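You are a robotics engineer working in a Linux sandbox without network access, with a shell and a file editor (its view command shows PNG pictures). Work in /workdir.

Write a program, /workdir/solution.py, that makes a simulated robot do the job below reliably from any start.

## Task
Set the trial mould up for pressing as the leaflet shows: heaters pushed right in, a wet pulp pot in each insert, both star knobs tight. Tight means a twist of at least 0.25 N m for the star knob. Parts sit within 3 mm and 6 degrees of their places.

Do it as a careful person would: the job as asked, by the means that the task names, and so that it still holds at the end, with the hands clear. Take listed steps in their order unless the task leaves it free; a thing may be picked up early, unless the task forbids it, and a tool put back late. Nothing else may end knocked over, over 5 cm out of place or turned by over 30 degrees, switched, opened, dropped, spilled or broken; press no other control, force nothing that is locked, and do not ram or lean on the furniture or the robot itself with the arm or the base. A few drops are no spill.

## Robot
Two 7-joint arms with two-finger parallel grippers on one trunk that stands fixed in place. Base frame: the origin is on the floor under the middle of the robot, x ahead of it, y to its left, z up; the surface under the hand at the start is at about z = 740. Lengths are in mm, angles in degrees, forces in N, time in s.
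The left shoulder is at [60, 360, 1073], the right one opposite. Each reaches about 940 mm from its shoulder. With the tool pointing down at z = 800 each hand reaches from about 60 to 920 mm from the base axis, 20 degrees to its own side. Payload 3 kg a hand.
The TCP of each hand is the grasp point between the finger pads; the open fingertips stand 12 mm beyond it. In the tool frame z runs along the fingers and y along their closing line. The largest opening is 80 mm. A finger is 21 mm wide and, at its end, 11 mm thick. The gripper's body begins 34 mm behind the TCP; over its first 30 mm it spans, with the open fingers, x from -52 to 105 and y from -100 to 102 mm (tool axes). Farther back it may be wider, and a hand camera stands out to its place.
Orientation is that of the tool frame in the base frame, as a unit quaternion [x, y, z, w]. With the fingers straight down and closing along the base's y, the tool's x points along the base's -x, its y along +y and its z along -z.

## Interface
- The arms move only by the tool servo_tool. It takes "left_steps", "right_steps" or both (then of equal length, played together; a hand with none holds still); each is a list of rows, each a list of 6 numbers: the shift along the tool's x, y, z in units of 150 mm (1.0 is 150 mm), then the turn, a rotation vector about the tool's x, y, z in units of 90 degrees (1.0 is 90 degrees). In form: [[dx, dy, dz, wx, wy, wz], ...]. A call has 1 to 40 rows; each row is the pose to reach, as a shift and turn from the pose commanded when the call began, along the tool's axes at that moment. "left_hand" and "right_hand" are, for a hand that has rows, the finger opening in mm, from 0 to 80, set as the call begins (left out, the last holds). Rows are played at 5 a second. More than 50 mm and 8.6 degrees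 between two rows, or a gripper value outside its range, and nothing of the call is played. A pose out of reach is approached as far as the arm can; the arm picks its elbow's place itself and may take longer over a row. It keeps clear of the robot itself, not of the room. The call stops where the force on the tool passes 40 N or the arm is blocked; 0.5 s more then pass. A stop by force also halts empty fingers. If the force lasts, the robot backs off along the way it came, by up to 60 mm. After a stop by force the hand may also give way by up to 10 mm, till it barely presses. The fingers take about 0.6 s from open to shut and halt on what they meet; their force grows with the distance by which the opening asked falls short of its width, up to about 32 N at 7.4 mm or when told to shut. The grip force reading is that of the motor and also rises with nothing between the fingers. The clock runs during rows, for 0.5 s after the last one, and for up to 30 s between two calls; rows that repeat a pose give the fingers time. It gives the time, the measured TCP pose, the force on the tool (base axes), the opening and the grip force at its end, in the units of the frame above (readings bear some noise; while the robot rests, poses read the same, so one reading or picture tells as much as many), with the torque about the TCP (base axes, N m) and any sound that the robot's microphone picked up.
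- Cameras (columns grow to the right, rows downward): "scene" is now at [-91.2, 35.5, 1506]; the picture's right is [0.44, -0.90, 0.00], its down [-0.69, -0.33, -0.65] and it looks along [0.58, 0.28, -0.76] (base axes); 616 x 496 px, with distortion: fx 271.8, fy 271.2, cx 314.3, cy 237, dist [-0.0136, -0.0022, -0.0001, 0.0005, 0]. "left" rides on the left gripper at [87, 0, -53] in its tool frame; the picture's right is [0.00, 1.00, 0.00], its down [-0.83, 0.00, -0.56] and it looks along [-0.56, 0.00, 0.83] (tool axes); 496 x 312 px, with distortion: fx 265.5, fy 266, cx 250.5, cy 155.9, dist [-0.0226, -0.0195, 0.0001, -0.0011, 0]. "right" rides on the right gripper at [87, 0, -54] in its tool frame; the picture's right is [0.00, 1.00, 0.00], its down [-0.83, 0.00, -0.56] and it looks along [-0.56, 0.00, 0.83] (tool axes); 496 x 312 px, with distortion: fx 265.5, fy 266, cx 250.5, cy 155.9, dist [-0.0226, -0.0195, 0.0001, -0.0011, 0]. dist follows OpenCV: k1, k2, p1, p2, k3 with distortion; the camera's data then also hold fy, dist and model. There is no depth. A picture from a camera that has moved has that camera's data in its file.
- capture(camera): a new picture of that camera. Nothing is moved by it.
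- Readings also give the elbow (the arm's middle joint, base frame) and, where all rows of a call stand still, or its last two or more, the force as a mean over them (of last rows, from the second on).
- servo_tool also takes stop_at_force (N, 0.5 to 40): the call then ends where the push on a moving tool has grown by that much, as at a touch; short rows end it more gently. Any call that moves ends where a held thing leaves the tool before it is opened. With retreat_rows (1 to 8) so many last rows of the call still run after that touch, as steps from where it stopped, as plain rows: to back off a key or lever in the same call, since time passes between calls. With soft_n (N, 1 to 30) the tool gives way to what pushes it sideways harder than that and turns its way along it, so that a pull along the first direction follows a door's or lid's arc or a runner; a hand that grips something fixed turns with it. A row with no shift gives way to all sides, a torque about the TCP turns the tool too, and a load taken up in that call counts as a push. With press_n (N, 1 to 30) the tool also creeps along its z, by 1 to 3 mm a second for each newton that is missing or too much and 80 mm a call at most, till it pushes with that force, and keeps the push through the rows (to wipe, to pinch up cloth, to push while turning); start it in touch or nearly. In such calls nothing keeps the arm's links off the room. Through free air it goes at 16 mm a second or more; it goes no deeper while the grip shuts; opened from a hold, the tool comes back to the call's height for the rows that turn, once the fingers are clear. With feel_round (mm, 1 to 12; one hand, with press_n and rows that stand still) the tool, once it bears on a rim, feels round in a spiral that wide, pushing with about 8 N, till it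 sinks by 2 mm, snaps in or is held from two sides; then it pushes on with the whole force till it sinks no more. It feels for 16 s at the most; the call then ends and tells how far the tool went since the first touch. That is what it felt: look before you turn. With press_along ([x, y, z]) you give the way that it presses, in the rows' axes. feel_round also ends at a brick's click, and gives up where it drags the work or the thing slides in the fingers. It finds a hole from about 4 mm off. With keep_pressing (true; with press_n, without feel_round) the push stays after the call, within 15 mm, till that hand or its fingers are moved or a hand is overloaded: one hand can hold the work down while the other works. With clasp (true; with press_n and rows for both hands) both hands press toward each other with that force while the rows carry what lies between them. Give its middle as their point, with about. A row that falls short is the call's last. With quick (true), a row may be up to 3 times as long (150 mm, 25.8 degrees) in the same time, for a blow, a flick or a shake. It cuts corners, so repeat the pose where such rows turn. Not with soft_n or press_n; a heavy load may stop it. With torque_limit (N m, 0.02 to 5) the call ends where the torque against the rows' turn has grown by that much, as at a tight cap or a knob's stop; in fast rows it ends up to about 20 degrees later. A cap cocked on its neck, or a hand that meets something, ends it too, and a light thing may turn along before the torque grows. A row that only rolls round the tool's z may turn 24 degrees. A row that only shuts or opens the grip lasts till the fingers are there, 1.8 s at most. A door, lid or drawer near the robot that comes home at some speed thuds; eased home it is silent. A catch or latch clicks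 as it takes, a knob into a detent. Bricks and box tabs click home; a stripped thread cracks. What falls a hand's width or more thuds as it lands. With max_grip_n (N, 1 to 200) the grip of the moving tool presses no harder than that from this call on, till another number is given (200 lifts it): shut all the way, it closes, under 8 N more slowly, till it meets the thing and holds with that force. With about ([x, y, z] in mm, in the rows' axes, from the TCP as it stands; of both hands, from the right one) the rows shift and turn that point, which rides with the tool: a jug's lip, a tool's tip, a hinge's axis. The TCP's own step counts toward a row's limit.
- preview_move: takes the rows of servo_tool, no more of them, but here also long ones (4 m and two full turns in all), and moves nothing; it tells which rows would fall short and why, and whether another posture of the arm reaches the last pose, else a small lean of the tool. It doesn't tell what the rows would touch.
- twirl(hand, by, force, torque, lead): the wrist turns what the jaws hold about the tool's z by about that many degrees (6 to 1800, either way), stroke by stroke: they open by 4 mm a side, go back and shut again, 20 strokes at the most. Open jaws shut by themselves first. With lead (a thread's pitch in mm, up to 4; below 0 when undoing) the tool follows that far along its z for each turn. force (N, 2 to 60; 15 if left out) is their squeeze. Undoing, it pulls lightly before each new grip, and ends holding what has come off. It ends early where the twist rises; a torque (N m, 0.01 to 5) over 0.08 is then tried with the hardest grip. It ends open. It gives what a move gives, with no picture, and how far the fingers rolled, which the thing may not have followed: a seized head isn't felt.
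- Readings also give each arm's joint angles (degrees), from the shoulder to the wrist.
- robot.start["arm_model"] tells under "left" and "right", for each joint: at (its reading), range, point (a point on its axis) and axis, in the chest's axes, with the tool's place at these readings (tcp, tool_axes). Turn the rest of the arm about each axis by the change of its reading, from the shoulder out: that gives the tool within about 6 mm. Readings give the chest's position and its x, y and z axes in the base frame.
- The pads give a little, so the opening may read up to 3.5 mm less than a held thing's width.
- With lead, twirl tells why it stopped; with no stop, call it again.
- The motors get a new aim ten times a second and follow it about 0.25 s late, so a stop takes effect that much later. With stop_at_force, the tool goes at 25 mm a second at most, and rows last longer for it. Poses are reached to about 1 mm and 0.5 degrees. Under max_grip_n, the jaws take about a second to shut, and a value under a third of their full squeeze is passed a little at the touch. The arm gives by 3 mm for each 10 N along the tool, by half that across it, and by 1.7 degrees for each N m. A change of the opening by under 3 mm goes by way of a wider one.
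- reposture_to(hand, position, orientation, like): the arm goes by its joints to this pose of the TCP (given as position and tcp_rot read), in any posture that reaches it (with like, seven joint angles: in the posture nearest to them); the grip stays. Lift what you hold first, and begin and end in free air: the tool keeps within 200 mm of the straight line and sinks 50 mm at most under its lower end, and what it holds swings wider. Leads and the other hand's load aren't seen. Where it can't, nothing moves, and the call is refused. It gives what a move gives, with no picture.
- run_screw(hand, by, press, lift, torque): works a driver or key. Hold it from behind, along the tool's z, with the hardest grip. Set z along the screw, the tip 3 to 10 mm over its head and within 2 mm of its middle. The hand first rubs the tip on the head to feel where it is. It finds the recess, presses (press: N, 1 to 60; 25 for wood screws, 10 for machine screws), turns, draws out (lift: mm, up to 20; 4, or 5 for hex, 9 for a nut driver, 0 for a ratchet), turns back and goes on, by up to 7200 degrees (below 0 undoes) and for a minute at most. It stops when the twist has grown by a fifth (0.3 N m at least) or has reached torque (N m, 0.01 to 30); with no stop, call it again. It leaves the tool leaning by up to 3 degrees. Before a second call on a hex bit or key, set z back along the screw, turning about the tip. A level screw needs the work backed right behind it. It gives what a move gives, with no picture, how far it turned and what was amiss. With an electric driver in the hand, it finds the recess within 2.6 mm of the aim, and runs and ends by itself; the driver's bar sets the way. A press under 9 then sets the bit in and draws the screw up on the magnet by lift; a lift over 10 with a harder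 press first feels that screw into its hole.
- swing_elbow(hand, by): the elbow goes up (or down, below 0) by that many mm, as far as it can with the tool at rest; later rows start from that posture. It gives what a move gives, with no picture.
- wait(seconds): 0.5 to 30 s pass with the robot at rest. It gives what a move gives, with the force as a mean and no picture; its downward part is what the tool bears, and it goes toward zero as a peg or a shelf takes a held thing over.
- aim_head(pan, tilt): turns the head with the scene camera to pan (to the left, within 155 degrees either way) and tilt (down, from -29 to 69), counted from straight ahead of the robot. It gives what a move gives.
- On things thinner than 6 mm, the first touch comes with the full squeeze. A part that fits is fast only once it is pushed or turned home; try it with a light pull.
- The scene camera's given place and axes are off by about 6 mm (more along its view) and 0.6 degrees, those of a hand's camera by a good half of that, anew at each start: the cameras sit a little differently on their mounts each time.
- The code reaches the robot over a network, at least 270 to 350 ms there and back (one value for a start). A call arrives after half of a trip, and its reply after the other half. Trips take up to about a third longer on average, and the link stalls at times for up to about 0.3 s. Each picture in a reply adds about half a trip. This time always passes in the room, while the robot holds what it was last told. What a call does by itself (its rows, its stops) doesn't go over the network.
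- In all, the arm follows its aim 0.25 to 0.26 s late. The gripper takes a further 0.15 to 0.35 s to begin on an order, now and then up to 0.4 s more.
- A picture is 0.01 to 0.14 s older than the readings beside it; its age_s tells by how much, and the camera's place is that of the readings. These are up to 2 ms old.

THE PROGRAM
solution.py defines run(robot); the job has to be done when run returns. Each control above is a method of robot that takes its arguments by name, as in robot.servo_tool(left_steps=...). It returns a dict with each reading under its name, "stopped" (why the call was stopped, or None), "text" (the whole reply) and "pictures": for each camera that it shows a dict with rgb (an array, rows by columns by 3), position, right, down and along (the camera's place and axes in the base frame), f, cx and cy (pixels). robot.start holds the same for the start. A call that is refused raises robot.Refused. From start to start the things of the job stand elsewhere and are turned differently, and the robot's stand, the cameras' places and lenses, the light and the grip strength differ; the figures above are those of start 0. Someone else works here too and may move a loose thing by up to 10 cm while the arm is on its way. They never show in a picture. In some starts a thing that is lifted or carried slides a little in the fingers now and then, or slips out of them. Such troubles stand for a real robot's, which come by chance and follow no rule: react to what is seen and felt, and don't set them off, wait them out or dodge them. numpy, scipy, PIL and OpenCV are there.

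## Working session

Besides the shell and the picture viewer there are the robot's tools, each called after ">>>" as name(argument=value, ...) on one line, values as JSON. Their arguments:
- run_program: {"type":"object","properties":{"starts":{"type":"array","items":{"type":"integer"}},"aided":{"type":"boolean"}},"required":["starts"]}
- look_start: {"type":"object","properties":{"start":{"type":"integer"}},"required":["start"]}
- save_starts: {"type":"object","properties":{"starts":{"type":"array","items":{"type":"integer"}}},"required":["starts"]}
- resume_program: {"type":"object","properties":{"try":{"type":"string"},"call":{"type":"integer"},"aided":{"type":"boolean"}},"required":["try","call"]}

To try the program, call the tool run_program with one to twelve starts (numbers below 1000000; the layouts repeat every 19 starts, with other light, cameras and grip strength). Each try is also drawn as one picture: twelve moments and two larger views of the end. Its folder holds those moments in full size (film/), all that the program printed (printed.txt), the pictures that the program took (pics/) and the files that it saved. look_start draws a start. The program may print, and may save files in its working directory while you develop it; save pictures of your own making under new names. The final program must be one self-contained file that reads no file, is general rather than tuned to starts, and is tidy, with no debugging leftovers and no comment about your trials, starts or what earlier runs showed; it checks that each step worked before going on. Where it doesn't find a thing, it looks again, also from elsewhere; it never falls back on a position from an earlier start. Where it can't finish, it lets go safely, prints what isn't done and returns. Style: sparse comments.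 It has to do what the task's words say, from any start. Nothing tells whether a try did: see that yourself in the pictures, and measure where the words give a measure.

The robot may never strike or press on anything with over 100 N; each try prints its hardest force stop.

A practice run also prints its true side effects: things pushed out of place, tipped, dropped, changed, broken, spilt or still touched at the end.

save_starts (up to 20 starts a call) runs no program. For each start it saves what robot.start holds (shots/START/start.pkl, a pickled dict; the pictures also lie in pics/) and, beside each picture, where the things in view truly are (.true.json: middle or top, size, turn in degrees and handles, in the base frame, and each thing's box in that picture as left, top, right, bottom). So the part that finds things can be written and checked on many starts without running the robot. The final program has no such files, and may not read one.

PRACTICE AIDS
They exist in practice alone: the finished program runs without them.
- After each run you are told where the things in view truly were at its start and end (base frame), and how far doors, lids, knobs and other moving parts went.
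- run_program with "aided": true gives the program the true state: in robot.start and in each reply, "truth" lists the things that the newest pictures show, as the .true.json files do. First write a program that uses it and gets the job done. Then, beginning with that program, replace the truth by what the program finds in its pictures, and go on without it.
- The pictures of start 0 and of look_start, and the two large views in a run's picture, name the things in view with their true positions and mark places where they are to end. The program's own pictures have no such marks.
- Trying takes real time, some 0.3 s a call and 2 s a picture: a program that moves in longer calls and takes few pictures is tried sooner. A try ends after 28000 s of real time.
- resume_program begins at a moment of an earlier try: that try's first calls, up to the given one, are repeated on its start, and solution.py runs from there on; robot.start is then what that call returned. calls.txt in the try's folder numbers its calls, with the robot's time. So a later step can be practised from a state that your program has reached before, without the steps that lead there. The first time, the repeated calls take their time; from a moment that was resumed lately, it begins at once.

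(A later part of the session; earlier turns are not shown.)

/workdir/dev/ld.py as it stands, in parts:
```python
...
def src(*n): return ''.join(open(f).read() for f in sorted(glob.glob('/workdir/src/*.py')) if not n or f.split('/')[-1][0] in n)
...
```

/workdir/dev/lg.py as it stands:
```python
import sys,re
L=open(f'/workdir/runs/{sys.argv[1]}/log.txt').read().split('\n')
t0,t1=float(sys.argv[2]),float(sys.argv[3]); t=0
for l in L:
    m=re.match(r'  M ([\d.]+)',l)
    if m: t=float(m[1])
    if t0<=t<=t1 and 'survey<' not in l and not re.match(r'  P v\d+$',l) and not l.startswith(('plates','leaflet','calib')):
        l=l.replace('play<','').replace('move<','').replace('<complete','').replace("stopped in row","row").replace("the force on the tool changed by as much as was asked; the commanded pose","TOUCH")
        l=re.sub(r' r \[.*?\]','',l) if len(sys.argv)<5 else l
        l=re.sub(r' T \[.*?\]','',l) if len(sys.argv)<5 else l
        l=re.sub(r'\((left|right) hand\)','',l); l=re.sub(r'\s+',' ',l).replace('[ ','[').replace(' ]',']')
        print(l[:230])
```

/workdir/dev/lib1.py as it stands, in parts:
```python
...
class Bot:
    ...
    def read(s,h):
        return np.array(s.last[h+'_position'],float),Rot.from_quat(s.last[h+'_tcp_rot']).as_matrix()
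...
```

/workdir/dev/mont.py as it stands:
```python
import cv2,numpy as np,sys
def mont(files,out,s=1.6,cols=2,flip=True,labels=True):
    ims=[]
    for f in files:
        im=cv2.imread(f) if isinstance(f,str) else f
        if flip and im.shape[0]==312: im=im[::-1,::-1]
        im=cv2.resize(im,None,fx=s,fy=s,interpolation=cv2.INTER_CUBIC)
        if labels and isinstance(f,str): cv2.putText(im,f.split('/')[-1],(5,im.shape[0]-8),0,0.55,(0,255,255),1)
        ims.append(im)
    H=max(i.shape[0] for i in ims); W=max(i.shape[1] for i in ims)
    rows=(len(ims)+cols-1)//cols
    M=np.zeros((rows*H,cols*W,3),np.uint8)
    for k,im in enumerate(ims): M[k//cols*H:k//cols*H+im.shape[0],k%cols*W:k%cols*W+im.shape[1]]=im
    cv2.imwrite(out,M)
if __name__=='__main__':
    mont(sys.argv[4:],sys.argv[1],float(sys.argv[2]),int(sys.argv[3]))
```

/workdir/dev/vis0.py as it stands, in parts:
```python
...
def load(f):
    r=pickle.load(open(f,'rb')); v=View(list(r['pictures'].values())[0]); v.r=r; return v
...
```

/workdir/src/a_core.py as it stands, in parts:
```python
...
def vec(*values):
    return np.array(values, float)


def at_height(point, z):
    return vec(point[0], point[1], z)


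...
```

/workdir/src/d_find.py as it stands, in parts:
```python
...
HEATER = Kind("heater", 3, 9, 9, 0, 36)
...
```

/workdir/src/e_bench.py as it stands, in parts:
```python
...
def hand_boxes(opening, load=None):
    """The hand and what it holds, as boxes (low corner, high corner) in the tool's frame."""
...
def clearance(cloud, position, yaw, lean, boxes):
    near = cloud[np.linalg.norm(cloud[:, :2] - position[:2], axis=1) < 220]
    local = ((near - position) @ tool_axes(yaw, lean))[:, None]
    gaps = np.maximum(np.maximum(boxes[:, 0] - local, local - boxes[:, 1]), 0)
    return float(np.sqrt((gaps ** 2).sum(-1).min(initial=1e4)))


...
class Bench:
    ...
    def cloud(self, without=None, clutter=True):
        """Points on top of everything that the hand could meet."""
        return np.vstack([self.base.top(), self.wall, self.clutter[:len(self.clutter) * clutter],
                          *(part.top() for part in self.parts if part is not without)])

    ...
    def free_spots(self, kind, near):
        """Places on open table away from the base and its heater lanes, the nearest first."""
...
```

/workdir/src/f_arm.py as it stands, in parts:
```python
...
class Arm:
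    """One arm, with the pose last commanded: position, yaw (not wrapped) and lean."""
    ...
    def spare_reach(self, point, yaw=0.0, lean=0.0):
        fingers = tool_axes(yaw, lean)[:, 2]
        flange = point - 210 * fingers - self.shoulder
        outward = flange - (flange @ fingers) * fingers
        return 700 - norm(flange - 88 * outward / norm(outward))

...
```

```bash
cd /workdir && python3 dev/lg.py 022_start19 120 486 | grep -v "^ P v[0-9]* *$" | cut -c1-200 | awk 'NR<=150'
```

```text
 M 121.0 l push_heater<fit_heater aim [443.7 301.5 764.] -0 0 d [-2.8 -2.4 0.3] F [1.0, 0.0, 0.3] w 36.0 0.1 
 M 122.8 l push_heater<fit_heater aim [443.7 301.5 764.] -0 0 d [-2.6 -2.5 0.3] F [0.1, 0.2, -0.3] w 0.2 15.4 
 M 126.0 l touch<push_heater<fit_heater aim [477.2 301.4 764.] -0 0 d [-9.3 -1.5 2.1] F [-17.2, 0.0, 4.2] w 0.2 15.8 
 M 127.4 l push_heater<fit_heater aim [453.9 300.1 766.1] -1 -0 d [8.1 -1.7 -0.4] F [-0.1, -1.1, 0.2] w 0.2 15.9 
 M 128.8 l rise<push_heater aim [453.9 300.1 815.] -1 -0 d [7.3 1. -0.5] F [0.1, 0.0, 0.4] w 0.2 16.0 
 M 129.8 l anchor<travel<inspect aim [453.9 300.1 815.] -1 -0 d [0.1 -2.1 0.2] F [-0.3, -0.5, 0.3] w 0.2 15.8 
 M 132.4 l travel<inspect aim [480.2 301.4 895.] -0 0 d [-0.5 0. 2.4] F [-0.6, 0.5, 0.2] w 80.0 0.1 
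base fit [554.81 299.65 -0.03 0.28] 0.78 125
misplaced heater [array([0.23, -0.11, 0.]), array([4.24, 36.15, 0.]), array([4.33, 48.61, 0.]), array([4.42, 57.38, 0.])]
STEP 2 heater (-63.0, 64.0, 764.0)
grasp left heater [430.95 54.23 764.] 3.3999999999999915 0.0 39.52904590113807
 M 137.8 l travel<pick aim [430.9 54.2 812.] 3 0 d [-0. -1.3 -2.5] F [1.4, 0.2, 0.3] w 36.1 0.0 
 P v021 heater [466.0, 54.0, 764.0] y-87 t90 cradle [469.0, 55.0, 752.0] y-87 t0
sight heater [430.37 51.33 764.] [-0.58 -2.9 0.] 0.7346423226043233 3.0000000000000107 0.0 0.0
 M 139.9 l pick<fetch aim [430.4 51.3 804.] 3 0 d [-0.2 0.5 0.2] F [0.2, 0.4, -0.6] w 36.1 0.1 
 M 142.3 l touch<pick<fetch aim [430.4 51.3 764.] 3 0 d [-0.2 0.1 0.3] F [0.1, 0.4, 0.1] w 36.1 0.0 
 M 144.3 l grip<pick<fetch aim [430.4 51.3 764.] 3 0 d [-0.1 0.2 0.1] F [0.2, 0.3, -0.8] w 17.4 19.7 
 P v022 heater [466.0, 54.0, 764.0] y-87 t90 cradle [469.0, 55.0, 752.0] y-87 t0
 M 150.4 l travel<fit_heater aim [412.8 363.7 809.1] -0 0 d [0.9 -0.3 -0.5] F [0.1, 0.4, 0.3] w 17.4 20.1 
 P v023 heater [449.0, 364.0, 809.0] y-90 t90
 M 153.4 l touch<fit_heater aim [412.8 363.7 764.1] -0 0 d [-0.2 0.2 1.4] F [0.7, -0.9, -0.8] w 17.4 19.5 
 M 155.8 l touch<fit_heater aim [434.8 363.7 764.1] -0 0 d [-1. -2.3 -0.5] F [-1.3, 2.2, 0.3] w 17.4 19.6 
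 M 158.4 l touch<fit_heater aim [478.8 363.7 764.1] -0 0 d [-0.9 0.5 -1.] F [-0.1, 2.0, 0.3] w 17.4 20.1 
 M 160.2 l release<fit_heater aim [478.8 363.7 764.1] -0 0 d [0.4 -0.7 1.2] F [0.6, 0.4, 0.3] w 36.4 0.0 
 M 161.8 l push_heater<fit_heater aim [446.8 363.7 764.] -0 0 d [-0.6 -1.2 -0.7] F [0.3, 0.0, -0.5] w 36.4 0.1 
 M 163.7 l push_heater<fit_heater aim [446.8 363.7 764.] -0 0 d [-0.6 -1.3 -0.7] F [0.5, 0.0, 0.0] w 0.0 15.3 
 M 166.9 l touch<push_heater<fit_heater aim [476.8 363.7 764.] -0 0 d [-9.2 -1.3 -0.6] F [-3.3, 0.9, -0.1] w 0.0 15.7 ['row 11 : TOUCH now l']
 M 168.3 l push_heater<fit_heater aim [453.6 362.3 763.4] 0 -0 d [-0.3 0.4 1.2] F [0.4, -0.9, -0.2] w 0.0 14.7 
 M 169.7 l rise<push_heater aim [453.6 362.3 815.] 0 -0 d [0.1 1. 2.6] F [0.2, 0.9, 0.8] w 0.0 15.4 
 M 170.8 l anchor<travel<inspect aim [453.6 362.3 815.] 0 -0 d [0.7 -0.6 -0.3] F [0.1, -1.2, 0.5] w 0.0 15.5 
 M 173.4 l travel<inspect aim [479.8 331.7 895.] -0 0 d [1.1 0.2 -0.7] F [-0.5, -0.1, 0.1] w 79.7 0.0 
base fit [555.79 300.24 0.11 0.23] 0.75 125
misplaced heater [array([0.43, -0.02, 0.]), array([4.18, -34.38, 0.]), array([4.07, 18.24, 0.]), array([4.1 , 37.45, 0.])]
STEP 3 sensor (-38.0, -32.0, 781.0)
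grasp left sensor [547.93 96.95 740.] -130.0 0.0 10.16989061034332
 M 180.7 l travel<pick aim [547.9 96.9 816.] -130 0 d [-0. -0.9 1.6] F [1.1, -0.5, -0.4] w 36.7 0.0 
 P v025 sensor [548.0, 97.0, 759.0] y91 t0
sight sensor [548.2 98.16 740.] [0.28 1.22 0.] 0.9251865744590759 0.0 0.0 0.0
 M 182.6 l pick<fetch aim [548.2 98.2 808.] -130 0 d [-0.7 -1.2 -1.1] F [0.1, -0.3, 0.0] w 36.7 0.1 
 M 185.0 l touch<pick<fetch aim [548.2 98.2 768.] -130 0 d [-0.1 -1. -0.2] F [-0.8, -0.3, 0.2] w 36.7 0.0 
 M 187.0 l grip<pick<fetch aim [548.2 98.2 768.] -130 0 d [-0.1 -0.9 -0.4] F [0.0, 0.3, 1.2] w 14.0 19.8 
 P v026 sensor [548.0, 98.0, 759.0] y91 t1
 M 191.5 l travel<present aim [517.8 268.2 900.] -90 0 d [-0.5 -0.4 1.1] F [0.7, 0.0, -1.5] w 13.9 20.5 
 P v027 heater [527.0, 300.0, 764.0] y-90 t90 heater [527.0, 236.0, 764.0] y-90 t90 sensor [517.0, 268.0, 892.0] y131 t1
held sensor [0.51 -0.33 27.72] [-5.3 0.71 4.13] 1.0 89.89476314886684 0.0 0.0
base fit [554.68 300.04 -0.01 0.22] 0.89 93
 M 194.1 l lower<fit_upright aim [516.3 272.9 832.8] -90 0 d [-0.1 0.6 0.4] F [-0.2, -0.6, -0.2] w 13.9 20.0 
 M 196.1 l touch<fit_upright aim [516.3 272.9 805.8] -90 0 d [-0.4 -0.5 13.7] F [-0.4, 0.0, -0.8] w 13.9 19.6 ['row 6 : TOUCH now li']
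 M 203.7 l fit_upright aim [515.9 272.4 819.5] -90 0 d [0.4 -3.3 -11.4] F [-0.2, -1.0, 0.9] w 13.9 19.8 ['the left tool went since the first touch: [-0.3, -4.8, -11.6]', 'row 2 : it sank and bears aga
 M 204.7 l touch<fit_upright aim [516.3 269.1 805.8] -90 0 d [0.2 0. 2.3] F [-1.1, -0.5, 5.7] w 13.9 19.4 
 M 206.9 l release<fit_upright aim [516.3 269.1 805.8] -90 0 d [0.1 0.1 2.3] F [-0.4, -0.3, 0.0] w 35.8 0.0 
 M 208.7 l rise<fit_upright aim [516.3 269.1 890.] -90 0 d [-2.5 -1.8 -1.9] F [-0.7, -0.5, 0.5] w 35.8 0.0 
 M 209.8 l anchor<travel<inspect aim [516.3 269.1 890.] -90 0 d [-0.5 0.2 1.] F [-0.5, -0.3, 0.2] w 35.8 0.1 
 M 212.6 l travel<inspect aim [554.7 303. 915.] -90 0 d [-0.7 2.1 -0.2] F [0.1, 0.7, 0.5] w 80.0 0.0 
 P v028 heater [527.0, 300.0, 764.0] y-90 t90 d base [555.0, 300.0, 794.0] y-90 t0
base fit [555.03 300.6 -0.21 -0.2] 0.91 125
misplaced sensor [array([-0. , 1.7, 0.])]
STEP 4 insert (0.0, -64.0, 780.0)
grasp left insert [333.62 570.97 740.] -89.99999999999997 0.0 32.0
 M 218.8 l travel<pick aim [333.6 571. 818.] -90 0 d [1.9 0.6 -0.2] F [0.7, 0.5, 0.1] w 71.9 0.1 
 P v029 insert [333.0, 572.0, 760.0] y122 t0
sight insert [332.96 571.21 740.] [-0.65 0.24 0.] 0.980377197265625 0.0 0.0 0.0
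 M 220.7 l pick<fetch aim [333. 571.2 810.] -90 0 d [1.5 -0.1 -1.6] F [-0.4, -0.8, 0.1] w 71.9 0.0 
 M 223.1 l touch<pick<fetch aim [333. 571.2 770.] -90 0 d [-1.3 1.4 1.6] F [-0.9, -0.2, -0.7] w 71.9 0.1 
 M 225.2 l grip<pick<fetch aim [333. 571.2 770.] -90 0 d [-0.9 1.6 1.8] F [0.5, 0.5, 2.6] w 51.2 19.8 
 P v030 insert [332.0, 572.0, 760.0] y122 t0
 M 232.2 l travel<present aim [554.8 236.6 900.] -90 0 d [-0.7 -1.7 -0.8] F [0.9, 0.1, -4.6] w 51.2 20.4 
 P v031 insert [555.0, 234.0, 889.0] y122 t0 heater [527.0, 236.0, 764.0] y-90 t90
held insert [-1.11 0.6 31.26] [1.23 -0.51 0.53] 0.6538461538461539 90.21206464200141 0.0 0.0
base fit [554.07 300.47 -0.12 -0.32] 0.8 47
 M 234.8 l lower<fit_upright aim [553.9 236.4 832.8] -90 0 d [-0.9 -1.3 0.3] F [-0.9, 0.7, -5.1] w 51.2 20.0 
 M 235.8 l lower<fit_upright aim [554.5 237.2 829.8] -90 0 d [0.1 -1. -2.1] F [-0.5, 0.0, -5.3] w 51.2 19.8 
 M 238.2 l touch<fit_upright aim [554.5 237.2 804.8] -90 0 d [0.5 -0.4 6.6] F [-0.3, -0.8, -3.1] w 51.2 20.4 ['row 8 : TOUCH now li']
 M 239.6 l release<fit_upright aim [555. 236.8 811.4] -90 -0 d [0. 0. 0.1] F [0.5, 0.4, -1.0] w 65.9 0.1 
 M 241.2 l rise<fit_upright aim [555. 236.8 890.] -90 -0 d [1.4 1.2 0.1] F [-0.1, 0.6, 0.3] w 65.9 0.2 
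 M 242.3 l anchor<travel<inspect aim [555. 236.8 890.] -90 -0 d [0.9 0.4 1.] F [-1.1, -0.4, 0.1] w 65.9 0.1 
 M 244.3 l travel<inspect aim [554. 271.5 915.] -90 0 d [0.1 1.4 1.2] F [0.5, 0.2, 0.3] w 79.9 0.0 
 P v032 heater [527.0, 300.0, 764.0] y-90 t90 insert [555.0, 236.0, 800.0] y122 t0 heater [527.0, 236.0, 764.0] y-90 t90 sensor [516.0, 268.0, 800.0] y131 t0 d base [555.0, 300.0, 794.0] y-90 t0
base fit [554.53 300.12 0.11 -0.09] 0.88 87
misplaced insert [array([-0.2 , 0.49, 0.])]
STEP 5 insert (0.0, 0.0, 780.0)
grasp left insert [414.96 480.1 740.] -100.0 0.0 13.895306422541822
 M 249.4 l travel<pick aim [415. 480.1 818.] -100 0 d [0.2 -1.3 1.] F [0.5, 0.9, -0.6] w 72.1 0.1 
 P v033 insert [416.0, 480.0, 760.0] y-67 t0
sight insert [416.5 481.05 740.] [1.54 0.96 0.] 0.9686046242713928 0.0 0.0 0.0
 M 251.2 l pick<fetch aim [416.5 481.1 810.] -100 0 d [-1. -0.5 1.] F [-0.6, -0.6, 0.8] w 72.1 0.1 
 M 253.6 l touch<pick<fetch aim [416.5 481.1 770.] -100 0 d [1.3 0.7 -0.3] F [-0.7, -0.3, -0.7] w 72.1 0.0 
 M 255.6 l grip<pick<fetch aim [416.5 481.1 770.] -100 0 d [1.1 0.6 -0.2] F [0.0, -0.1, 0.2] w 51.3 20.3 
 P v034 insert [417.0, 479.0, 760.0] y-67 t0
 M 260.7 l travel<present aim [554.5 300.1 900.] -90 0 d [-0.4 -0.5 0.9] F [0.1, 0.6, -5.2] w 51.3 20.4 
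 P v035 heater [527.0, 300.0, 764.0] y-90 t90 insert [555.0, 298.0, 889.0] y-57 t0 d base [555.0, 300.0, 794.0] y-90 t0
held insert [-0.58 -0.68 29.86] [-0.02 0.7 0.82] 0.6 89.89001700770146 0.0 0.0
base fit [554.47 301. -0.01 -0.07] 0.78 47
 M 263.3 l lower<fit_upright aim [554.4 301.6 831.7] -90 0 d [-0.4 -1.9 1.1] F [0.3, 0.3, -5.2] w 51.3 19.9 
 M 264.3 l lower<fit_upright aim [554.7 302.9 828.7] -90 0 d [0.8 -1.6 0.7] F [-0.4, 0.3, -4.1] w 51.3 20.4 
 M 266.1 l touch<fit_upright aim [554.7 302.9 803.7] -90 0 d [0.8 -1.2 16.1] F [0.6, 0.1, -5.2] w 51.3 20.1 ['row 5 : TOUCH now li']
 M 284.1 l fit_upright aim [555.5 301.7 819.8] -90 -0 d [-0.7 -0.3 -9.8] F [-1.9, 0.7, 2.3] w 50.9 20.1 ['the left tool went since the first touch: [-0.7, -0.3, -0.5]']
 M 285.4 l touch<fit_upright aim [554.8 301.4 803.7] -90 0 d [-0.1 0.2 6.3] F [0.3, 1.5, -1.2] w 50.9 20.4 ['row 2 : TOUCH now li']
 M 286.9 l release<fit_upright aim [554.7 301.6 810.] -90 -0 d [-0.9 -0.6 -1.7] F [0.4, -0.1, 0.2] w 65.8 0.0 
 M 288.5 l rise<fit_upright aim [554.7 301.6 890.] -90 -0 d [-1. 1.5 0.1] F [-0.5, 0.6, 1.2] w 65.8 0.1 
 M 289.5 l anchor<travel<inspect aim [554.7 301.6 890.] -90 -0 d [-0.8 -0.1 0.4] F [0.5, 0.4, -1.2] w 65.8 0.1 
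 M 291.5 l travel<inspect aim [554.5 336. 915.] -90 0 d [-0.3 0.1 1.5] F [0.1, -1.3, -0.2] w 80.0 0.0 
 P v036 heater [527.0, 364.0, 764.0] y-90 t90 insert [555.0, 300.0, 800.0] y-56 t0 d base [555.0, 300.0, 794.0] y-90 t0
base fit [555.69 300.01 -0.04 -0.35] 0.94 91
misplaced insert [array([-0.25, 0.89, 0.])]
STEP 6 insert (0.0, 64.0, 780.0)
grasp left insert [381.63 656.34 740.] -90.0 0.0 32.0
 M 298.1 l travel<pick aim [381.6 656.3 818.] -90 0 d [-0.9 0.1 0.7] F [0.7, 0.7, -0.4] w 71.9 0.1 
 P v037 insert [381.0, 656.0, 760.0] y-101 t0
sight insert [381.63 657.59 740.] [0. 1.25 0.] 0.9772117733955383 0.0 0.0 0.0
 M 299.9 l pick<fetch aim [381.6 657.6 810.] -90 0 d [-0.9 0.4 1.] F [-0.4, 0.9, 0.6] w 71.9 0.0 
 M 302.3 l touch<pick<fetch aim [381.6 657.6 770.] -90 0 d [0.1 -0.6 1.1] F [-0.8, 0.1, -0.3] w 71.9 0.2 
 M 304.5 l grip<pick<fetch aim [381.6 657.6 770.] -90 0 d [-0.2 -0.5 1.] F [0.4, -0.1, 0.8] w 51.0 19.7 
 P v038 insert [382.0, 656.0, 760.0] y-101 t0
 M 310.8 l travel<present aim [555.7 364. 900.] -90 0 d [1.7 0.4 2.5] F [0.4, 0.1, -4.8] w 51.0 19.9 
 P v039 heater [527.0, 364.0, 764.0] y-90 t90 insert [558.0, 364.0, 893.0] y-101 t0
held insert [0.34 0.16 30.7] [0.04 -0.04 -0.78] 0.5652173913043478 90.04011561703862 0.0 0.0
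base fit [553.44 299.63 0.07 -0.43] 0.96 82
 M 313.6 l lower<fit_upright aim [553.3 363.2 830.9] -90 0 d [-1.4 -0.6 1.1] F [0.5, -0.7, -5.6] w 51.0 19.7 
 M 314.6 l lower<fit_upright aim [554.3 363.7 827.9] -90 0 d [-0.6 0.3 1.3] F [-0.5, 0.3, -4.8] w 51.0 20.3 
 M 316.5 l touch<fit_upright aim [554.3 363.7 802.9] -90 0 d [0.9 1.4 16.3] F [0.9, 1.7, -5.6] w 51.0 20.5 ['row 6 : TOUCH now li']
 M 334.5 l fit_upright aim [555.2 365.1 819.2] -90 -0 d [-1.5 -1.2 -9.6] F [5.2, 0.5, 1.6] w 51.0 20.0 ['the left tool went since the first touch: [-0.7, 0.2, -0.6]']
 M 335.8 l touch<fit_upright aim [553.7 363.9 802.9] -87 1 d [0. -0.1 6.7] F [3.0, 0.2, -1.4] w 51.0 19.8 ['row 2 : TOUCH now li']
 M 337.6 l release<fit_upright aim [553.7 363.8 809.6] -87 1 d [-0.5 -0.7 -0.8] F [0.5, 0.9, 0.0] w 66.0 0.1 
 M 339.4 l rise<fit_upright aim [553.7 363.8 890.] -87 1 d [-1.5 -0.3 -2.1] F [1.0, -0.4, -0.4] w 66.0 0.0 
 M 340.5 l anchor<travel<inspect aim [553.7 363.8 890.] -87 1 d [-0.1 -0.3 -0.5] F [0.8, -0.5, -1.1] w 66.0 0.1 
 M 342.7 l travel<inspect aim [553.3 398.6 915.] -90 0 d [0.4 -0.2 -0.3] F [0.6, 0.5, -0.6] w 80.1 0.0 
 P v040 heater [527.0, 364.0, 764.0] y-90 t90 insert [555.0, 364.0, 800.0] y-98 t0
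base fit [554.51 299.98 -0.12 -0.2] 0.9 99
misplaced insert [array([-0.34, 0.38, 0.])]
STEP 7 pot (0.0, -64.0, 794.0)
grasp left pot [494.82 511.43 740.] -89.99999999999999 0.0 35.0
 M 346.8 l travel<pick aim [494.8 511.4 819.] -90 0 d [-2.7 0.5 -0.8] F [0.4, 0.3, 0.0] w 65.8 0.2 
 P v041 lp pot [496.0, 511.0, 756.0] y90 t0
sight pot [495.46 510.21 740.] [0.64 -1.22 0.] 0.9488259553909302 0.0 0.0 0.0
 M 348.6 l pick<fetch aim [495.5 510.2 811.] -90 0 d [-1. 0.7 -1.2] F [0.0, -0.1, 0.7] w 65.8 0.0 
 M 351.0 l touch<pick<fetch aim [495.5 510.2 771.] -90 0 d [0.1 1. -0.3] F [0.5, 0.2, 0.0] w 65.8 0.1 
 M 353.9 l grip<pick<fetch aim [495.5 510.2 771.] -90 0 d [-0.2 0.8 -0.8] F [-0.3, -0.1, -0.1] w 47.5 7.8 
 P v042 lp pot [495.0, 511.0, 756.0] y90 t0
 M 359.6 l travel<present aim [554.4 236. 900.] -90 0 d [0. 0.7 -0.5] F [0.1, 0.1, 0.0] w 47.5 7.9 
 P v043 insert [555.0, 236.0, 800.0] y122 t0 lp pot [554.0, 237.0, 886.0] y90 t0 heater [527.0, 236.0, 764.0] y-90 t90
held pot [-0.55 0.11 30.44] [1.13 -0.12 -0.02] 0.9166666666666666 90.11634154795338 0.0 0.0
base fit [554.89 299.97 -0.04 -0.41] 0.92 22
 M 361.8 l lower<fit_upright aim [554.4 235.4 859.4] -90 0 d [-1.2 -0. 1.8] F [0.7, 0.5, 0.5] w 47.5 7.9 
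 M 362.8 l lower<fit_upright aim [555.2 235.5 856.4] -90 0 d [0.5 -1.4 -0.8] F [0.6, 0.6, 0.3] w 47.5 7.5 
 M 365.2 l touch<fit_upright aim [555.2 235.5 822.4] -90 0 d [-0.3 -1.2 9.] F [-0.5, 0.8, 0.6] w 47.5 7.1 ['row 8 : TOUCH now li']
 M 366.6 l release<fit_upright aim [554.9 234.3 831.4] -90 0 d [0. 0.1 0.] F [0.2, 0.2, 0.1] w 66.5 0.0 
 M 368.0 l rise<fit_upright aim [554.9 234.3 890.] -90 0 d [1.6 1.7 1.9] F [-0.2, -0.3, 0.1] w 66.5 0.1 
 M 369.0 l anchor<travel<inspect aim [554.9 234.3 890.] -90 0 d [-0.1 1.2 1.5] F [0.7, 0.0, 0.3] w 66.5 0.0 
 M 371.4 l travel<inspect aim [554.5 271. 915.] -90 0 d [-0.2 0.6 -1.4] F [0.6, 0.8, 0.8] w 80.1 0.0 
```

```bash
cd /workdir && python3 dev/lg.py 022_start19 440 486 | cut -c1-200; python3 dev/lg.py 022_start21 480 930 | cut -c1-250 | head -90; grep -m3 -h "stopped in" runs/022_start19/calls.txt | cut -c1-600; grep -n "^grasp" runs/022_start19/log.txt | tail -3
```

```text
 M 441.7 l travel<pick aim [361.3 179.8 818.] -90 0 d [0.2 -2.3 -1.] F [0.1, 0.0, -0.1] w 45.2 0.1 
 P v053 sleeve [359.0, 182.0, 758.0] y-174 t0
sight sleeve [359.19 183.45 740.] [-2.15 3.63 0.] 0.9801985621452332 0.0 0.0 0.0
 M 443.5 l pick<fetch aim [359.2 183.4 810.] -90 0 d [0.7 -1.4 -0.7] F [0.5, 0.4, -0.2] w 45.2 0.0 
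 M 445.9 l touch<pick<fetch aim [359.2 183.4 770.] -90 0 d [1. 0.8 -1.9] F [0.0, 0.1, 0.0] w 45.2 0.0 
 M 447.9 l grip<pick<fetch aim [359.2 183.4 770.] -90 0 d [0.9 1. -1.8] F [0.4, 0.9, 3.1] w 24.0 20.3 
 P v054 sleeve [360.0, 182.0, 758.0] y-174 t0
 M 452.6 l travel<present aim [554.5 189.5 900.] -90 0 d [-0.4 3.4 -0.5] F [-0.3, -0.3, -1.0] w 24.0 20.1 
 P v055 sleeve [555.0, 191.0, 887.0] y-174 t0
held sleeve [-0.67 -0.64 28.74] [0.8 0.41 0.96] 0.75 90.11707607492883 0.0 0.0
base fit [554.29 298.61 0.06 -0.14] 0.96 55
 M 454.4 l lower<fit_upright aim [554.6 188.5 885.7] -90 0 d [1.7 1.4 -1.7] F [0.2, 0.0, -0.9] w 24.0 20.1 
 M 455.4 l lower<fit_upright aim [553.4 187.5 882.7] -90 0 d [-0.4 0.7 0.3] F [0.3, -0.1, -0.7] w 24.0 20.2 
 M 458.2 l touch<fit_upright aim [553.4 187.5 814.7] -90 0 d [0.7 0.2 41.1] F [4.0, 2.3, -1.9] w 23.9 20.2 ['row 10 : TOUCH now l']
 M 469.1 l fit_upright aim [554.1 187.7 855.8] -90 0 d [0.7 3.6 -35.3] F [-0.1, -0.7, -0.6] w 24.0 20.3 ['the left tool went since the first touch: [0.3, 4.1, -35.8]', 'row 2 : it sank and bears again
 M 470.4 l touch<fit_upright aim [554.8 191.3 814.7] -90 3 d [-0.4 0. 5.7] F [0.0, -0.4, 0.6] w 24.0 20.1 ['row 2 : TOUCH now li']
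 M 471.8 l release<fit_upright aim [554.4 191.3 820.4] -90 3 d [0.3 -0.3 0.] F [-0.1, -0.1, -0.1] w 44.6 0.1 
 M 473.4 l rise<fit_upright aim [554.4 191.3 890.] -90 3 d [2.4 -1.1 0.5] F [0.6, 0.4, -0.7] w 44.6 0.1 
 M 474.4 l anchor<travel<inspect aim [554.4 191.3 890.] -90 3 d [-1.2 -0.3 1.5] F [0.3, -1.4, 0.2] w 44.6 0.1 
 M 477.1 l travel<inspect aim [554.4 223.6 915.] -90 0 d [0. -0.2 -0.6] F [-0.1, -0.6, 0.3] w 79.9 0.1 
 P v056 insert [555.0, 236.0, 800.0] y122 t0 lp pot [555.0, 235.0, 810.0] y90 t0 heater [527.0, 236.0, 764.0] y-90 t90 sleeve [555.0, 190.0, 810.0] y-166 t0
base fit [555.16 299.21 -0.13 -0.14] 0.97 60
misplaced sleeve [array([0.29, 0.75, 0.])]
STEP 11 sleeve (0.0, 110.0, 792.0)
grasp left sleeve [603.49 134.43 740.] -99.99999999999999 0.0 4.257260044787344
 M 481.0 l travel<pick aim [603.5 134.4 818.] -100 0 d [-2.7 0.4 -2.3] F [-0.2, -0.4, 1.0] w 44.8 0.0 
 P v057 sleeve [603.0, 134.0, 758.0] y-39 t0
sight sleeve [603.06 135.15 740.] [-0.44 0.72 0.] 0.9729966521263123 0.0 0.0 0.0
 M 482.8 l pick<fetch aim [603.1 135.2 810.] -100 0 d [0.9 -0.5 0.2] F [-0.6, -0.6, 0.3] w 44.8 0.1 
 M 484.2 l touch<pick<fetch aim [603.1 135.2 770.] -100 0 d [0.4 0.5 34.] F [0.5, 0.0, 0.4] w 44.8 0.1 ['row 3 : TOUCH now li']
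SETBACK the fingers met something over the sleeve
 M 485.6 l rise<recover aim [603.5 135.7 854.] -100 0 d [-1.6 0.4 0.7] F [1.1, -0.4, -0.3] w 44.8 0.0 
 M 480.9 r fit_upright aim [606.4 38.8 865.7] 90 0 d [-2.1 -0.3 -43.5] F [-0.5, 0.7, 2.1] w 23.4 39.2 ['the right tool went since the first touch: [-0.5, -0.4, -42.4]', 'row 2 : it sank and bears again, or is held from two sides; 
 M 482.4 r touch<fit_upright aim [604.3 38.5 816.4] 90 -0 d [0.1 0. 5.8] F [-1.3, 0.4, 0.4] w 23.4 39.0 ['row 2 : TOUCH now l']
 M 484.3 r release<fit_upright aim [604.4 38.5 822.2] 90 0 d [0. 0. 0.] F [0.5, 1.0, 0.9] w 44.5 0.1 
 M 485.9 r rise<fit_upright aim [604.4 38.5 890.] 90 0 d [0.3 -0.1 1.8] F [0.0, 0.3, -1.0] w 44.5 0.1 
 M 487.0 r anchor<travel<inspect aim [604.4 38.5 890.] 90 0 d [0.1 0.1 -0.2] F [-0.3, 1.0, -0.4] w 44.5 0.0 
 M 489.3 r travel<inspect aim [605.3 4.3 915.] 90 0 d [-0.1 0.4 0.2] F [-0.6, -0.7, 0.4] w 79.8 0.0 
 P v058 sleeve [605.0, 40.0, 810.0] y75 t0
base fit [605.69 149.63 -0.09 0.35] 0.87 98
misplaced sleeve [array([0.47, -0.29, 0.])]
STEP 11 sleeve (0.0, 110.0, 792.0)
grasp left sleeve [647.74 -72.74 740.] -110.0 0.0 20.0
 M 497.7 r travel<park aim [400. -500. 980.] 0 0 d [0.4 -1.3 0.1] F [0.1, 0.4, 0.1] w 79.8 0.0 
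 M 508.8 l travel<pick aim [624. -5.5 836.] -100 0 d [0. -0.4 0.9] F [1.2, -0.5, 1.1] w 45.0 0.0 
 M 510.8 l travel<pick aim [647.7 -72.7 818.] -110 0 d [-2. 0.1 0.5] F [0.6, 0.4, -0.4] w 45.0 0.0 
 P v059 sleeve [648.0, -73.0, 758.0] y118 t0
sight sleeve [647.8 -71.82 740.] [0.06 0.92 0.] 0.965435266494751 0.0 0.0 0.0
 M 512.8 l pick<fetch aim [647.8 -71.8 810.] -110 0 d [-0.1 -2. 0.2] F [-0.1, 0.0, -0.9] w 45.0 0.1 
 M 515.3 l touch<pick<fetch aim [647.8 -71.8 770.] -110 0 d [-2. -2.6 -0.1] F [-0.1, -0.2, 0.3] w 45.0 0.2 
 M 517.3 l grip<pick<fetch aim [647.8 -71.8 770.] -110 0 d [-1.9 -2.4 -0.4] F [-0.6, 0.0, 0.0] w 23.7 39.0 
 P v060 sleeve [647.0, -73.0, 758.0] y118 t0
 M 523.9 l travel<present aim [605.9 259.6 900.] -90 0 d [0.1 -1.4 -0.5] F [0.9, 0.2, 0.4] w 23.7 39.1 
 P v061 sleeve [606.0, 259.0, 888.0] y138 t0
held sleeve [2.02 0.68 29.72] [0.12 -0.36 -0.01] 0.825 90.09421678112075 0.0 0.0
base fit [605.52 150.73 0.08 -0.31] 0.91 58
 M 525.8 l lower<fit_upright aim [605.2 258.6 885.7] -90 0 d [0.6 -1.2 0.3] F [0.0, -0.4, -0.1] w 23.7 39.2 
 M 526.9 l lower<fit_upright aim [604.7 259.4 882.7] -90 0 d [-0. -1.5 -1.] F [0.3, -0.4, -0.5] w 23.7 38.8 
 M 531.8 l touch<fit_upright aim [604.7 259.4 814.7] -90 0 d [0.8 -0.2 6.6] F [-0.6, 0.6, 1.0] w 23.7 38.8 ['row 20 : TOUCH now l']
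 M 533.3 l release<fit_upright aim [605.5 259.2 821.3] -90 0 d [-0.2 0. 0.8] F [-0.6, 0.4, 0.2] w 44.7 0.0 
 M 535.0 l rise<fit_upright aim [605.5 259.2 890.] -90 0 d [-0.1 -1. 0.1] F [0.8, 0.6, -0.1] w 44.7 0.1 
 M 536.1 l anchor<travel<inspect aim [605.5 259.2 890.] -90 0 d [-0.9 0.6 1.7] F [-0.6, 0.3, -0.2] w 44.7 0.1 
 M 538.6 l travel<inspect aim [605.3 295.7 915.] -90 0 d [-0.9 -0.8 -0.4] F [-0.4, -0.3, 0.0] w 79.6 0.0 
 P v062 sleeve [605.0, 260.0, 810.0] y138 t0
base fit [604.78 150.47 0.04 -0.33] 0.93 105
misplaced sleeve [array([-0.32, 0.02, 0.])]
STEP 12 punch plate (0.0, 0.0, 838.0)
grasp left punch plate [745.76 458.16 781.25] -93.8057773683791 0.0 100.0
 M 543.2 l travel<pick aim [745.8 458.2 844.8] -94 0 d [0.1 -0.8 -1.1] F [-1.4, 0.8, -0.1] w 67.4 0.1 
 P v063 plate [746.0, 459.0, 763.0] y86 t2
sight punch plate [746.1 457.05 779.] [0.34 -1.11 -2.25] 0.8958333333333334 86.00522007187526 -1.819534748380554 -0.786982003100527
 M 545.1 l pick<fetch aim [746.1 457.1 836.8] -94 0 d [-0.9 -0.6 -0.5] F [0.0, -0.2, 0.4] w 67.4 0.0 
 M 548.7 l touch<pick<fetch aim [746.1 457.1 772.5] -94 0 d [-0.9 1.7 0.8] F [-0.5, -0.4, -0.1] w 67.4 0.1 
 M 550.7 l grip<pick<fetch aim [746.1 457.1 772.5] -94 0 d [-0.7 1.8 1.] F [0.6, 0.4, 0.3] w 47.8 38.8 
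 P v064 plate [746.0, 459.0, 763.0] y86 t2
 M 557.2 l travel<present aim [604.8 150.5 900.] -90 0 d [0.3 -0.2 -0.1] F [-0.1, 0.3, -4.0] w 47.8 38.7 
 P v065 insert [604.0, 150.0, 800.0] y110 t0 lp pot [605.0, 150.0, 810.0] y141 t0 heater [577.0, 150.0, 764.0] y-90 t90 plate [605.0, 152.0, 890.0] y90 t3 d base [605.0, 150.0, 794.0] y-90 t0
held punch plate [-1.26 0.58 -5.8] [1.9 -1.13 -2.92] 0.19607843137254902 -0.6521191824992627 0.7335212271400219 0.4810766560265343
 M 559.3 l lower<fit_upright aim [604.2 151.7 868.2] -90 0 d [-0.7 -0. -0.6] F [-0.1, -0.4, -4.8] w 47.8 39.1 
 M 562.7 l touch<fit_upright aim [604.2 151.7 825.2] -90 0 d [0.9 -2.6 8.] F [0.8, -4.4, -4.7] w 47.8 39.3 ['row 13 : TOUCH now l']
 M 564.7 l release<fit_upright aim [605.1 149.1 833.2] -90 -0 d [-0.8 2.7 0.8] F [0.1, -0.4, 0.0] w 65.8 0.1 
 M 566.2 l rise<fit_upright aim [605.1 149.1 890.] -90 -0 d [-2.7 1.9 2.] F [0.1, -0.3, 0.4] w 65.8 0.0 
 M 567.3 l anchor<travel<inspect aim [605.1 149.1 890.] -90 -0 d [-0.3 0.2 0.3] F [0.1, 0.0, 0.5] w 65.8 0.1 
 M 569.8 l travel<inspect aim [604.8 185.5 915.] -90 0 d [0.1 -0.6 -0.1] F [-0.2, -0.4, -0.5] w 80.1 0.1 
 P v066 insert [604.0, 150.0, 800.0] y110 t0 lp pot [605.0, 150.0, 810.0] y141 t0 insert [605.0, 214.0, 800.0] y169 t0 heater [577.0, 214.0, 764.0] y-90 t90 lp pot [606.0, 214.0, 810.0] y-80 t0 plate [605.0, 150.0, 818.0] y90 t0 d
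base fit [605.27 150.59 0. -0.45] 1.0 60
misplaced punch plate [array([0.47, -0.47, -1.4])]
STEP 13 star knob (0.0, -110.0, 838.0)
grasp right star knob [635.99 -362.68 740.] 90.0 0.0 62.36091153324318
 M 577.9 l travel<park aim [392. 650. 980.] 0 0 d [0.1 0.7 -0.3] F [-1.3, -0.3, 0.4] w 80.1 0.0 
 M 583.0 r travel<pick aim [636. -362.7 802.] 90 0 d [-1.6 -1.2 -1.7] F [-0.1, 0.1, 0.3] w 55.5 0.1 
 P v067 r knob [635.0, -363.0, 749.0] y-147 t0
sight star knob [634.86 -363.79 740.] [-1.13 -1.11 0.] 0.9759535193443298 0.0 0.0 0.0
 M 584.8 r pick<fetch aim [634.9 -363.8 794.] 90 0 d [-1. 0.3 -1.1] F [0.2, -0.3, -0.2] w 55.5 0.1 
 M 587.4 r touch<pick<fetch aim [634.9 -363.8 754.] 90 0 d [-0.2 -0.3 -0.4] F [-0.1, -0.5, -0.1] w 55.5 0.1 
 M 589.5 r grip<pick<fetch aim [634.9 -363.8 754.] 90 0 d [-0.4 -0.3 -0.3] F [0.1, -0.4, -0.9] w 36.4 38.0 
 P v068 r knob [634.0, -363.0, 749.0] y-147 t0
 M 597.0 r travel<present aim [605.3 40.6 900.] 90 0 d [-0.9 -0.7 -0.4] F [-0.1, 0.0, -0.1] w 36.4 38.8 
 P v069 sleeve [605.0, 40.0, 810.0] y75 t0 r knob [604.0, 41.0, 895.0] y-147 t0
held star knob [-0.21 -0.25 13.79] [-0.03 0.18 0.05] 0.7045454545454546 -90.00351384506348 0.0 0.0
base fit [606.15 150.55 -0.07 -0.13] 0.88 56
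 M 599.1 r lower<fit_knob aim [606. 40.3 869.8] 90 0 d [-2.2 -1. -2.3] F [-0.5, 0.3, 0.0] w 36.4 38.2 
 M 600.2 r lower<fit_knob aim [607.5 41. 866.8] 90 0 d [-1.1 0.2 0.8] F [-0.7, -0.5, -0.5] w 36.4 37.9 
 M 602.0 r touch<fit_knob aim [607.5 41. 851.8] 90 0 d [-2.8 -1.3 7.4] F [-4.5, -2.7, 1.5] w 36.4 38.9 ['row 5 : TOUCH now l']
 M 658.5 r tighten<fit_knob aim [604.7 39.7 859.2] 90 0 d [-0.3 1.3 -2.9] F [-0.1, -0.1, -0.3] w 55.8 0.0 ['fingers rolled: 900.0', 'strokes: 6']
 M 725.8 r tighten<fit_knob aim [604.4 41. 856.3] -90 -0 d [0.8 -2.1 -3.2] F [0.6, 0.0, 0.5] w 57.2 0.1 ['fingers rolled: 900.0', 'strokes: 6']
 M 797.4 r tighten<fit_knob aim [605.2 38.9 853.1] -90 -1 d [0.1 -0.9 0.4] F [0.2, -0.4, -0.1] w 56.5 0.1 ['fingers rolled: 900.0', 'strokes: 6']
 M 860.1 r tighten<fit_knob aim [605.3 38. 853.5] -90 -1 d [0.5 3.6 2.4] F [0.0, 0.6, 0.2] w 56.3 0.1 ['fingers rolled: 720.0', 'strokes: 5']
 M 902.4 r tighten<fit_knob aim [605.8 41.6 855.9] -90 -1 d [0.8 -1.5 -0.6] F [0.2, 0.1, -0.9] w 55.1 0.2 ['fingers rolled: 272.0', 'strokes: 4', 'stopped: the twist at the wrist rose to the torque asked for']
 M 903.9 r rise<tighten aim [606.6 40.1 900.] -6 -0 d [-0.5 -0.5 0.4] F [-0.1, -0.1, 0.4] w 55.1 0.0 
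 M 905.0 r anchor<travel<inspect aim [606.6 40.1 900.] -6 -0 d [-0.5 -0.4 0.2] F [-0.2, -0.2, 0.1] w 55.1 0.1 
 M 910.1 r travel<inspect aim [606. 5.5 915.] 90 0 d [0.6 0.7 0.4] F [0.3, -1.0, -0.4] w 79.9 0.0 
 P v070 sleeve [605.0, 40.0, 810.0] y75 t0 r knob [605.0, 40.0, 846.0] y-157 t0
base fit [605.7 149.83 -0.01 0.23] 0.94 102
misplaced star knob [array([0.07, -0.84, 0.])]
STEP 14 star knob (0.0, 110.0, 838.0)
grasp right star knob [766.53 -269.37 740.] 90.0 0.0 81.83769806962736
 M 916.2 r travel<pick aim [766.5 -269.4 802.] 90 0 d [-0.4 0.3 -1.] F [-0.6, -0.6, 0.6] w 55.9 0.1 
 P v071 r knob [766.0, -272.0, 749.0] y-149 t0
sight star knob [766.34 -273.26 740.] [-0.18 -3.88 0.] 0.9683718085289001 0.0 0.0 0.0
 M 918.1 r pick<fetch aim [766.3 -273.3 794.] 90 0 d [-0. -0.2 -0.9] F [-0.2, -0.2, -0.8] w 55.9 0.1 
 M 920.6 r touch<pick<fetch aim [766.3 -273.3 754.] 90 0 d [0.4 1.1 0.6] F [0.0, 0.2, -0.1] w 55.9 0.0 
379:grasp left sleeve [602.19 134.54 740.  ] -100.00000000000003 0.0 3.2270216198777177
418:grasp left sleeve [603.12 134.1  740.  ] -99.99999999999999 0.0 3.93181725111598
457:grasp left sleeve [604.49 134.69 740.  ] -99.99999999999997 0.0 5.061785086100016
```

```bash
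cd /workdir && python3 dev/mont.py tmp/m.png 1.9 2 runs/009_start8/side0.png runs/009_start8/side1.png; python3 dev/lg.py 022_start19 484 724 x | grep "touch<pick" | cut -c1-260; grep -h "stopped in" runs/018_start27/printed.txt runs/01*/printed.txt | head -3 | cut -c150-520
```

```text
 M 484.2 l touch<pick<fetch aim [603.1 135.2 770.] -100 0 d [0.4 0.5 34.] r [-0.2 0. 0.2] F [0.5, 0.0, 0.4] T [0.01, -0.02, 0.01] w 44.8 0.1 ['row 3 : TOUCH now li']
 M 543.8 l touch<pick<fetch aim [603.1 134.3 770.] -100 0 d [0.7 1.5 32.8] r [0. 0. 0.] F [-0.6, -0.2, 1.3] T [0.1, 0.05, 0.08] w 45.2 0.1 ['row 4 : TOUCH now li']
 M 603.6 l touch<pick<fetch aim [603.9 134.3 770.] -100 0 d [-0.3 -1.2 31.2] r [0.2 -0.3 -0.1] F [-0.3, -0.4, 0.6] T [0.01, 0.01, 0.0] w 44.5 0.1 ['row 3 : TOUCH now li']
 M 663.4 l touch<pick<fetch aim [604.3 135.5 770.] -100 0 d [0.5 0.5 32.1] r [0.2 0.1 0.2] F [0.3, -0.2, 0.6] T [0.01, -0.01, 0.01] w 44.6 0.1 ['row 4 : TOUCH now li']
 M 723.1 l touch<pick<fetch aim [602.8 136.7 770.] -100 0 d [-0.5 -0.1 32.5] r [0.4 0.5 0.3] F [0.0, -1.8, 2.4] T [0.17, 0.16, 0.03] w 44.9 0.0 ['row 4 : TOUCH now li']
(left hand): the held thing left the tool; the commanded pose is now the measured one']
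 hardest at 40 N', 'stopped in row 2 (left hand): the force on the tool passed its limit at 40 N (the readings are from after the stop); the commanded pose is now the mea']
 hardest at 42 N', 'stopped in row 2 (left hand): the force on the tool passed its limit at 42 N (the readings are from after the stop); the commanded pose is now the mea']
```

View /workdir/tmp/m.png

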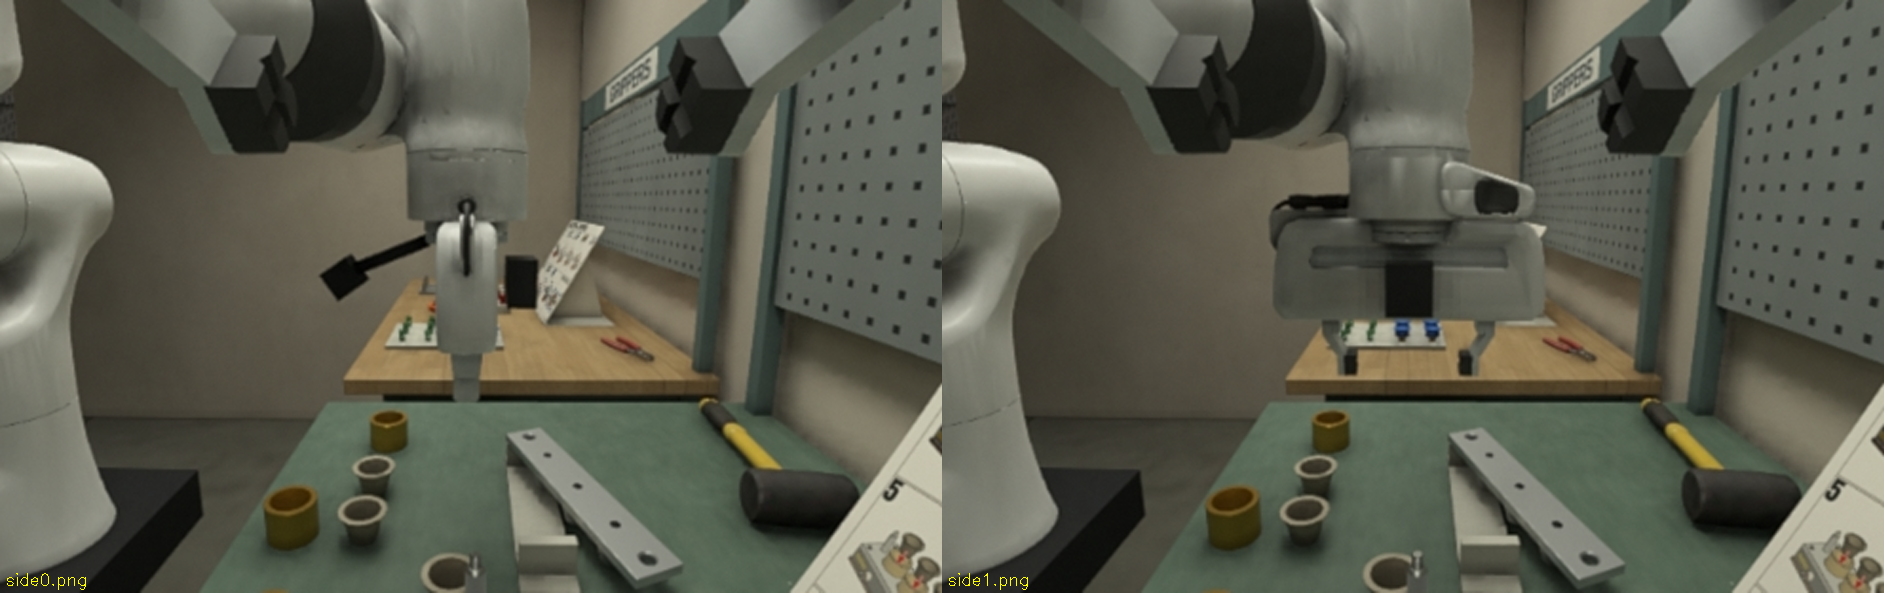

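```bash
cd /workdir && cat > tmp/a2.py <<'E'
exec(open('dev/ld.py').read()); exec(src())
B=pickle.load(open('tmp/B27.pkl','rb'))
print(B.free.sum(), len(B.free_spots(HEATER,vec(369,36,740))))
class R: start={f'{h}_{k}':v for h in('left','right') for k,v in dict(position=[400,0,1000],tcp_rot=[0,1,0,0],gripper_width=80).items()}
L,Rr=Arm(R,'left'),Arm(R,'right')
for s in B.free_spots(HEATER,vec(369,36,740))[:400:20]:
    s=at_height(s,749)
    print(s,round(L.spare_reach(s)),round(Rr.spare_reach(s)),clearance(B.cloud(),s,0,0,hand_boxes(36,HEATER)))
E
python3 tmp/a2.py
```

```text
41836 1830
[ 308. -128.  749.] 227 424 12.0
[ 536. -140.  749.] 87 249 7.0
[632.  16. 749.] 109 93 0.0
[ 596. -116.  749.] 61 186 12.505378288991324
[644.  88. 749.] 132 42 0.0
[656.  52. 749.] 106 53 0.0
[632. 172. 749.] 173 -2 0.0
[ 620. -140.  749.] 28 174 0.0
[ 536. -236.  749.] 16 280 0.0
[ 560. -236.  749.] 1 258 0.0
[476. 364. 749.] 353 -56 11.0
[ 332. -320.  749.] 46 481 10.0
[500. 388. 749.] 329 -88 11.0
[692. 256. 749.] 136 -103 0.0
[476. 424. 749.] 348 -108 12.0
[ 440. -368.  749.] -42 386 13.0
[716. 268. 749.] 114 -128 0.0
[716. 280. 749.] 116 -136 0.0
[ 476. -380.  749.] -69 352 24.698178070456937
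[ 500. -380.  749.] -81 330 10.420742445546095
```

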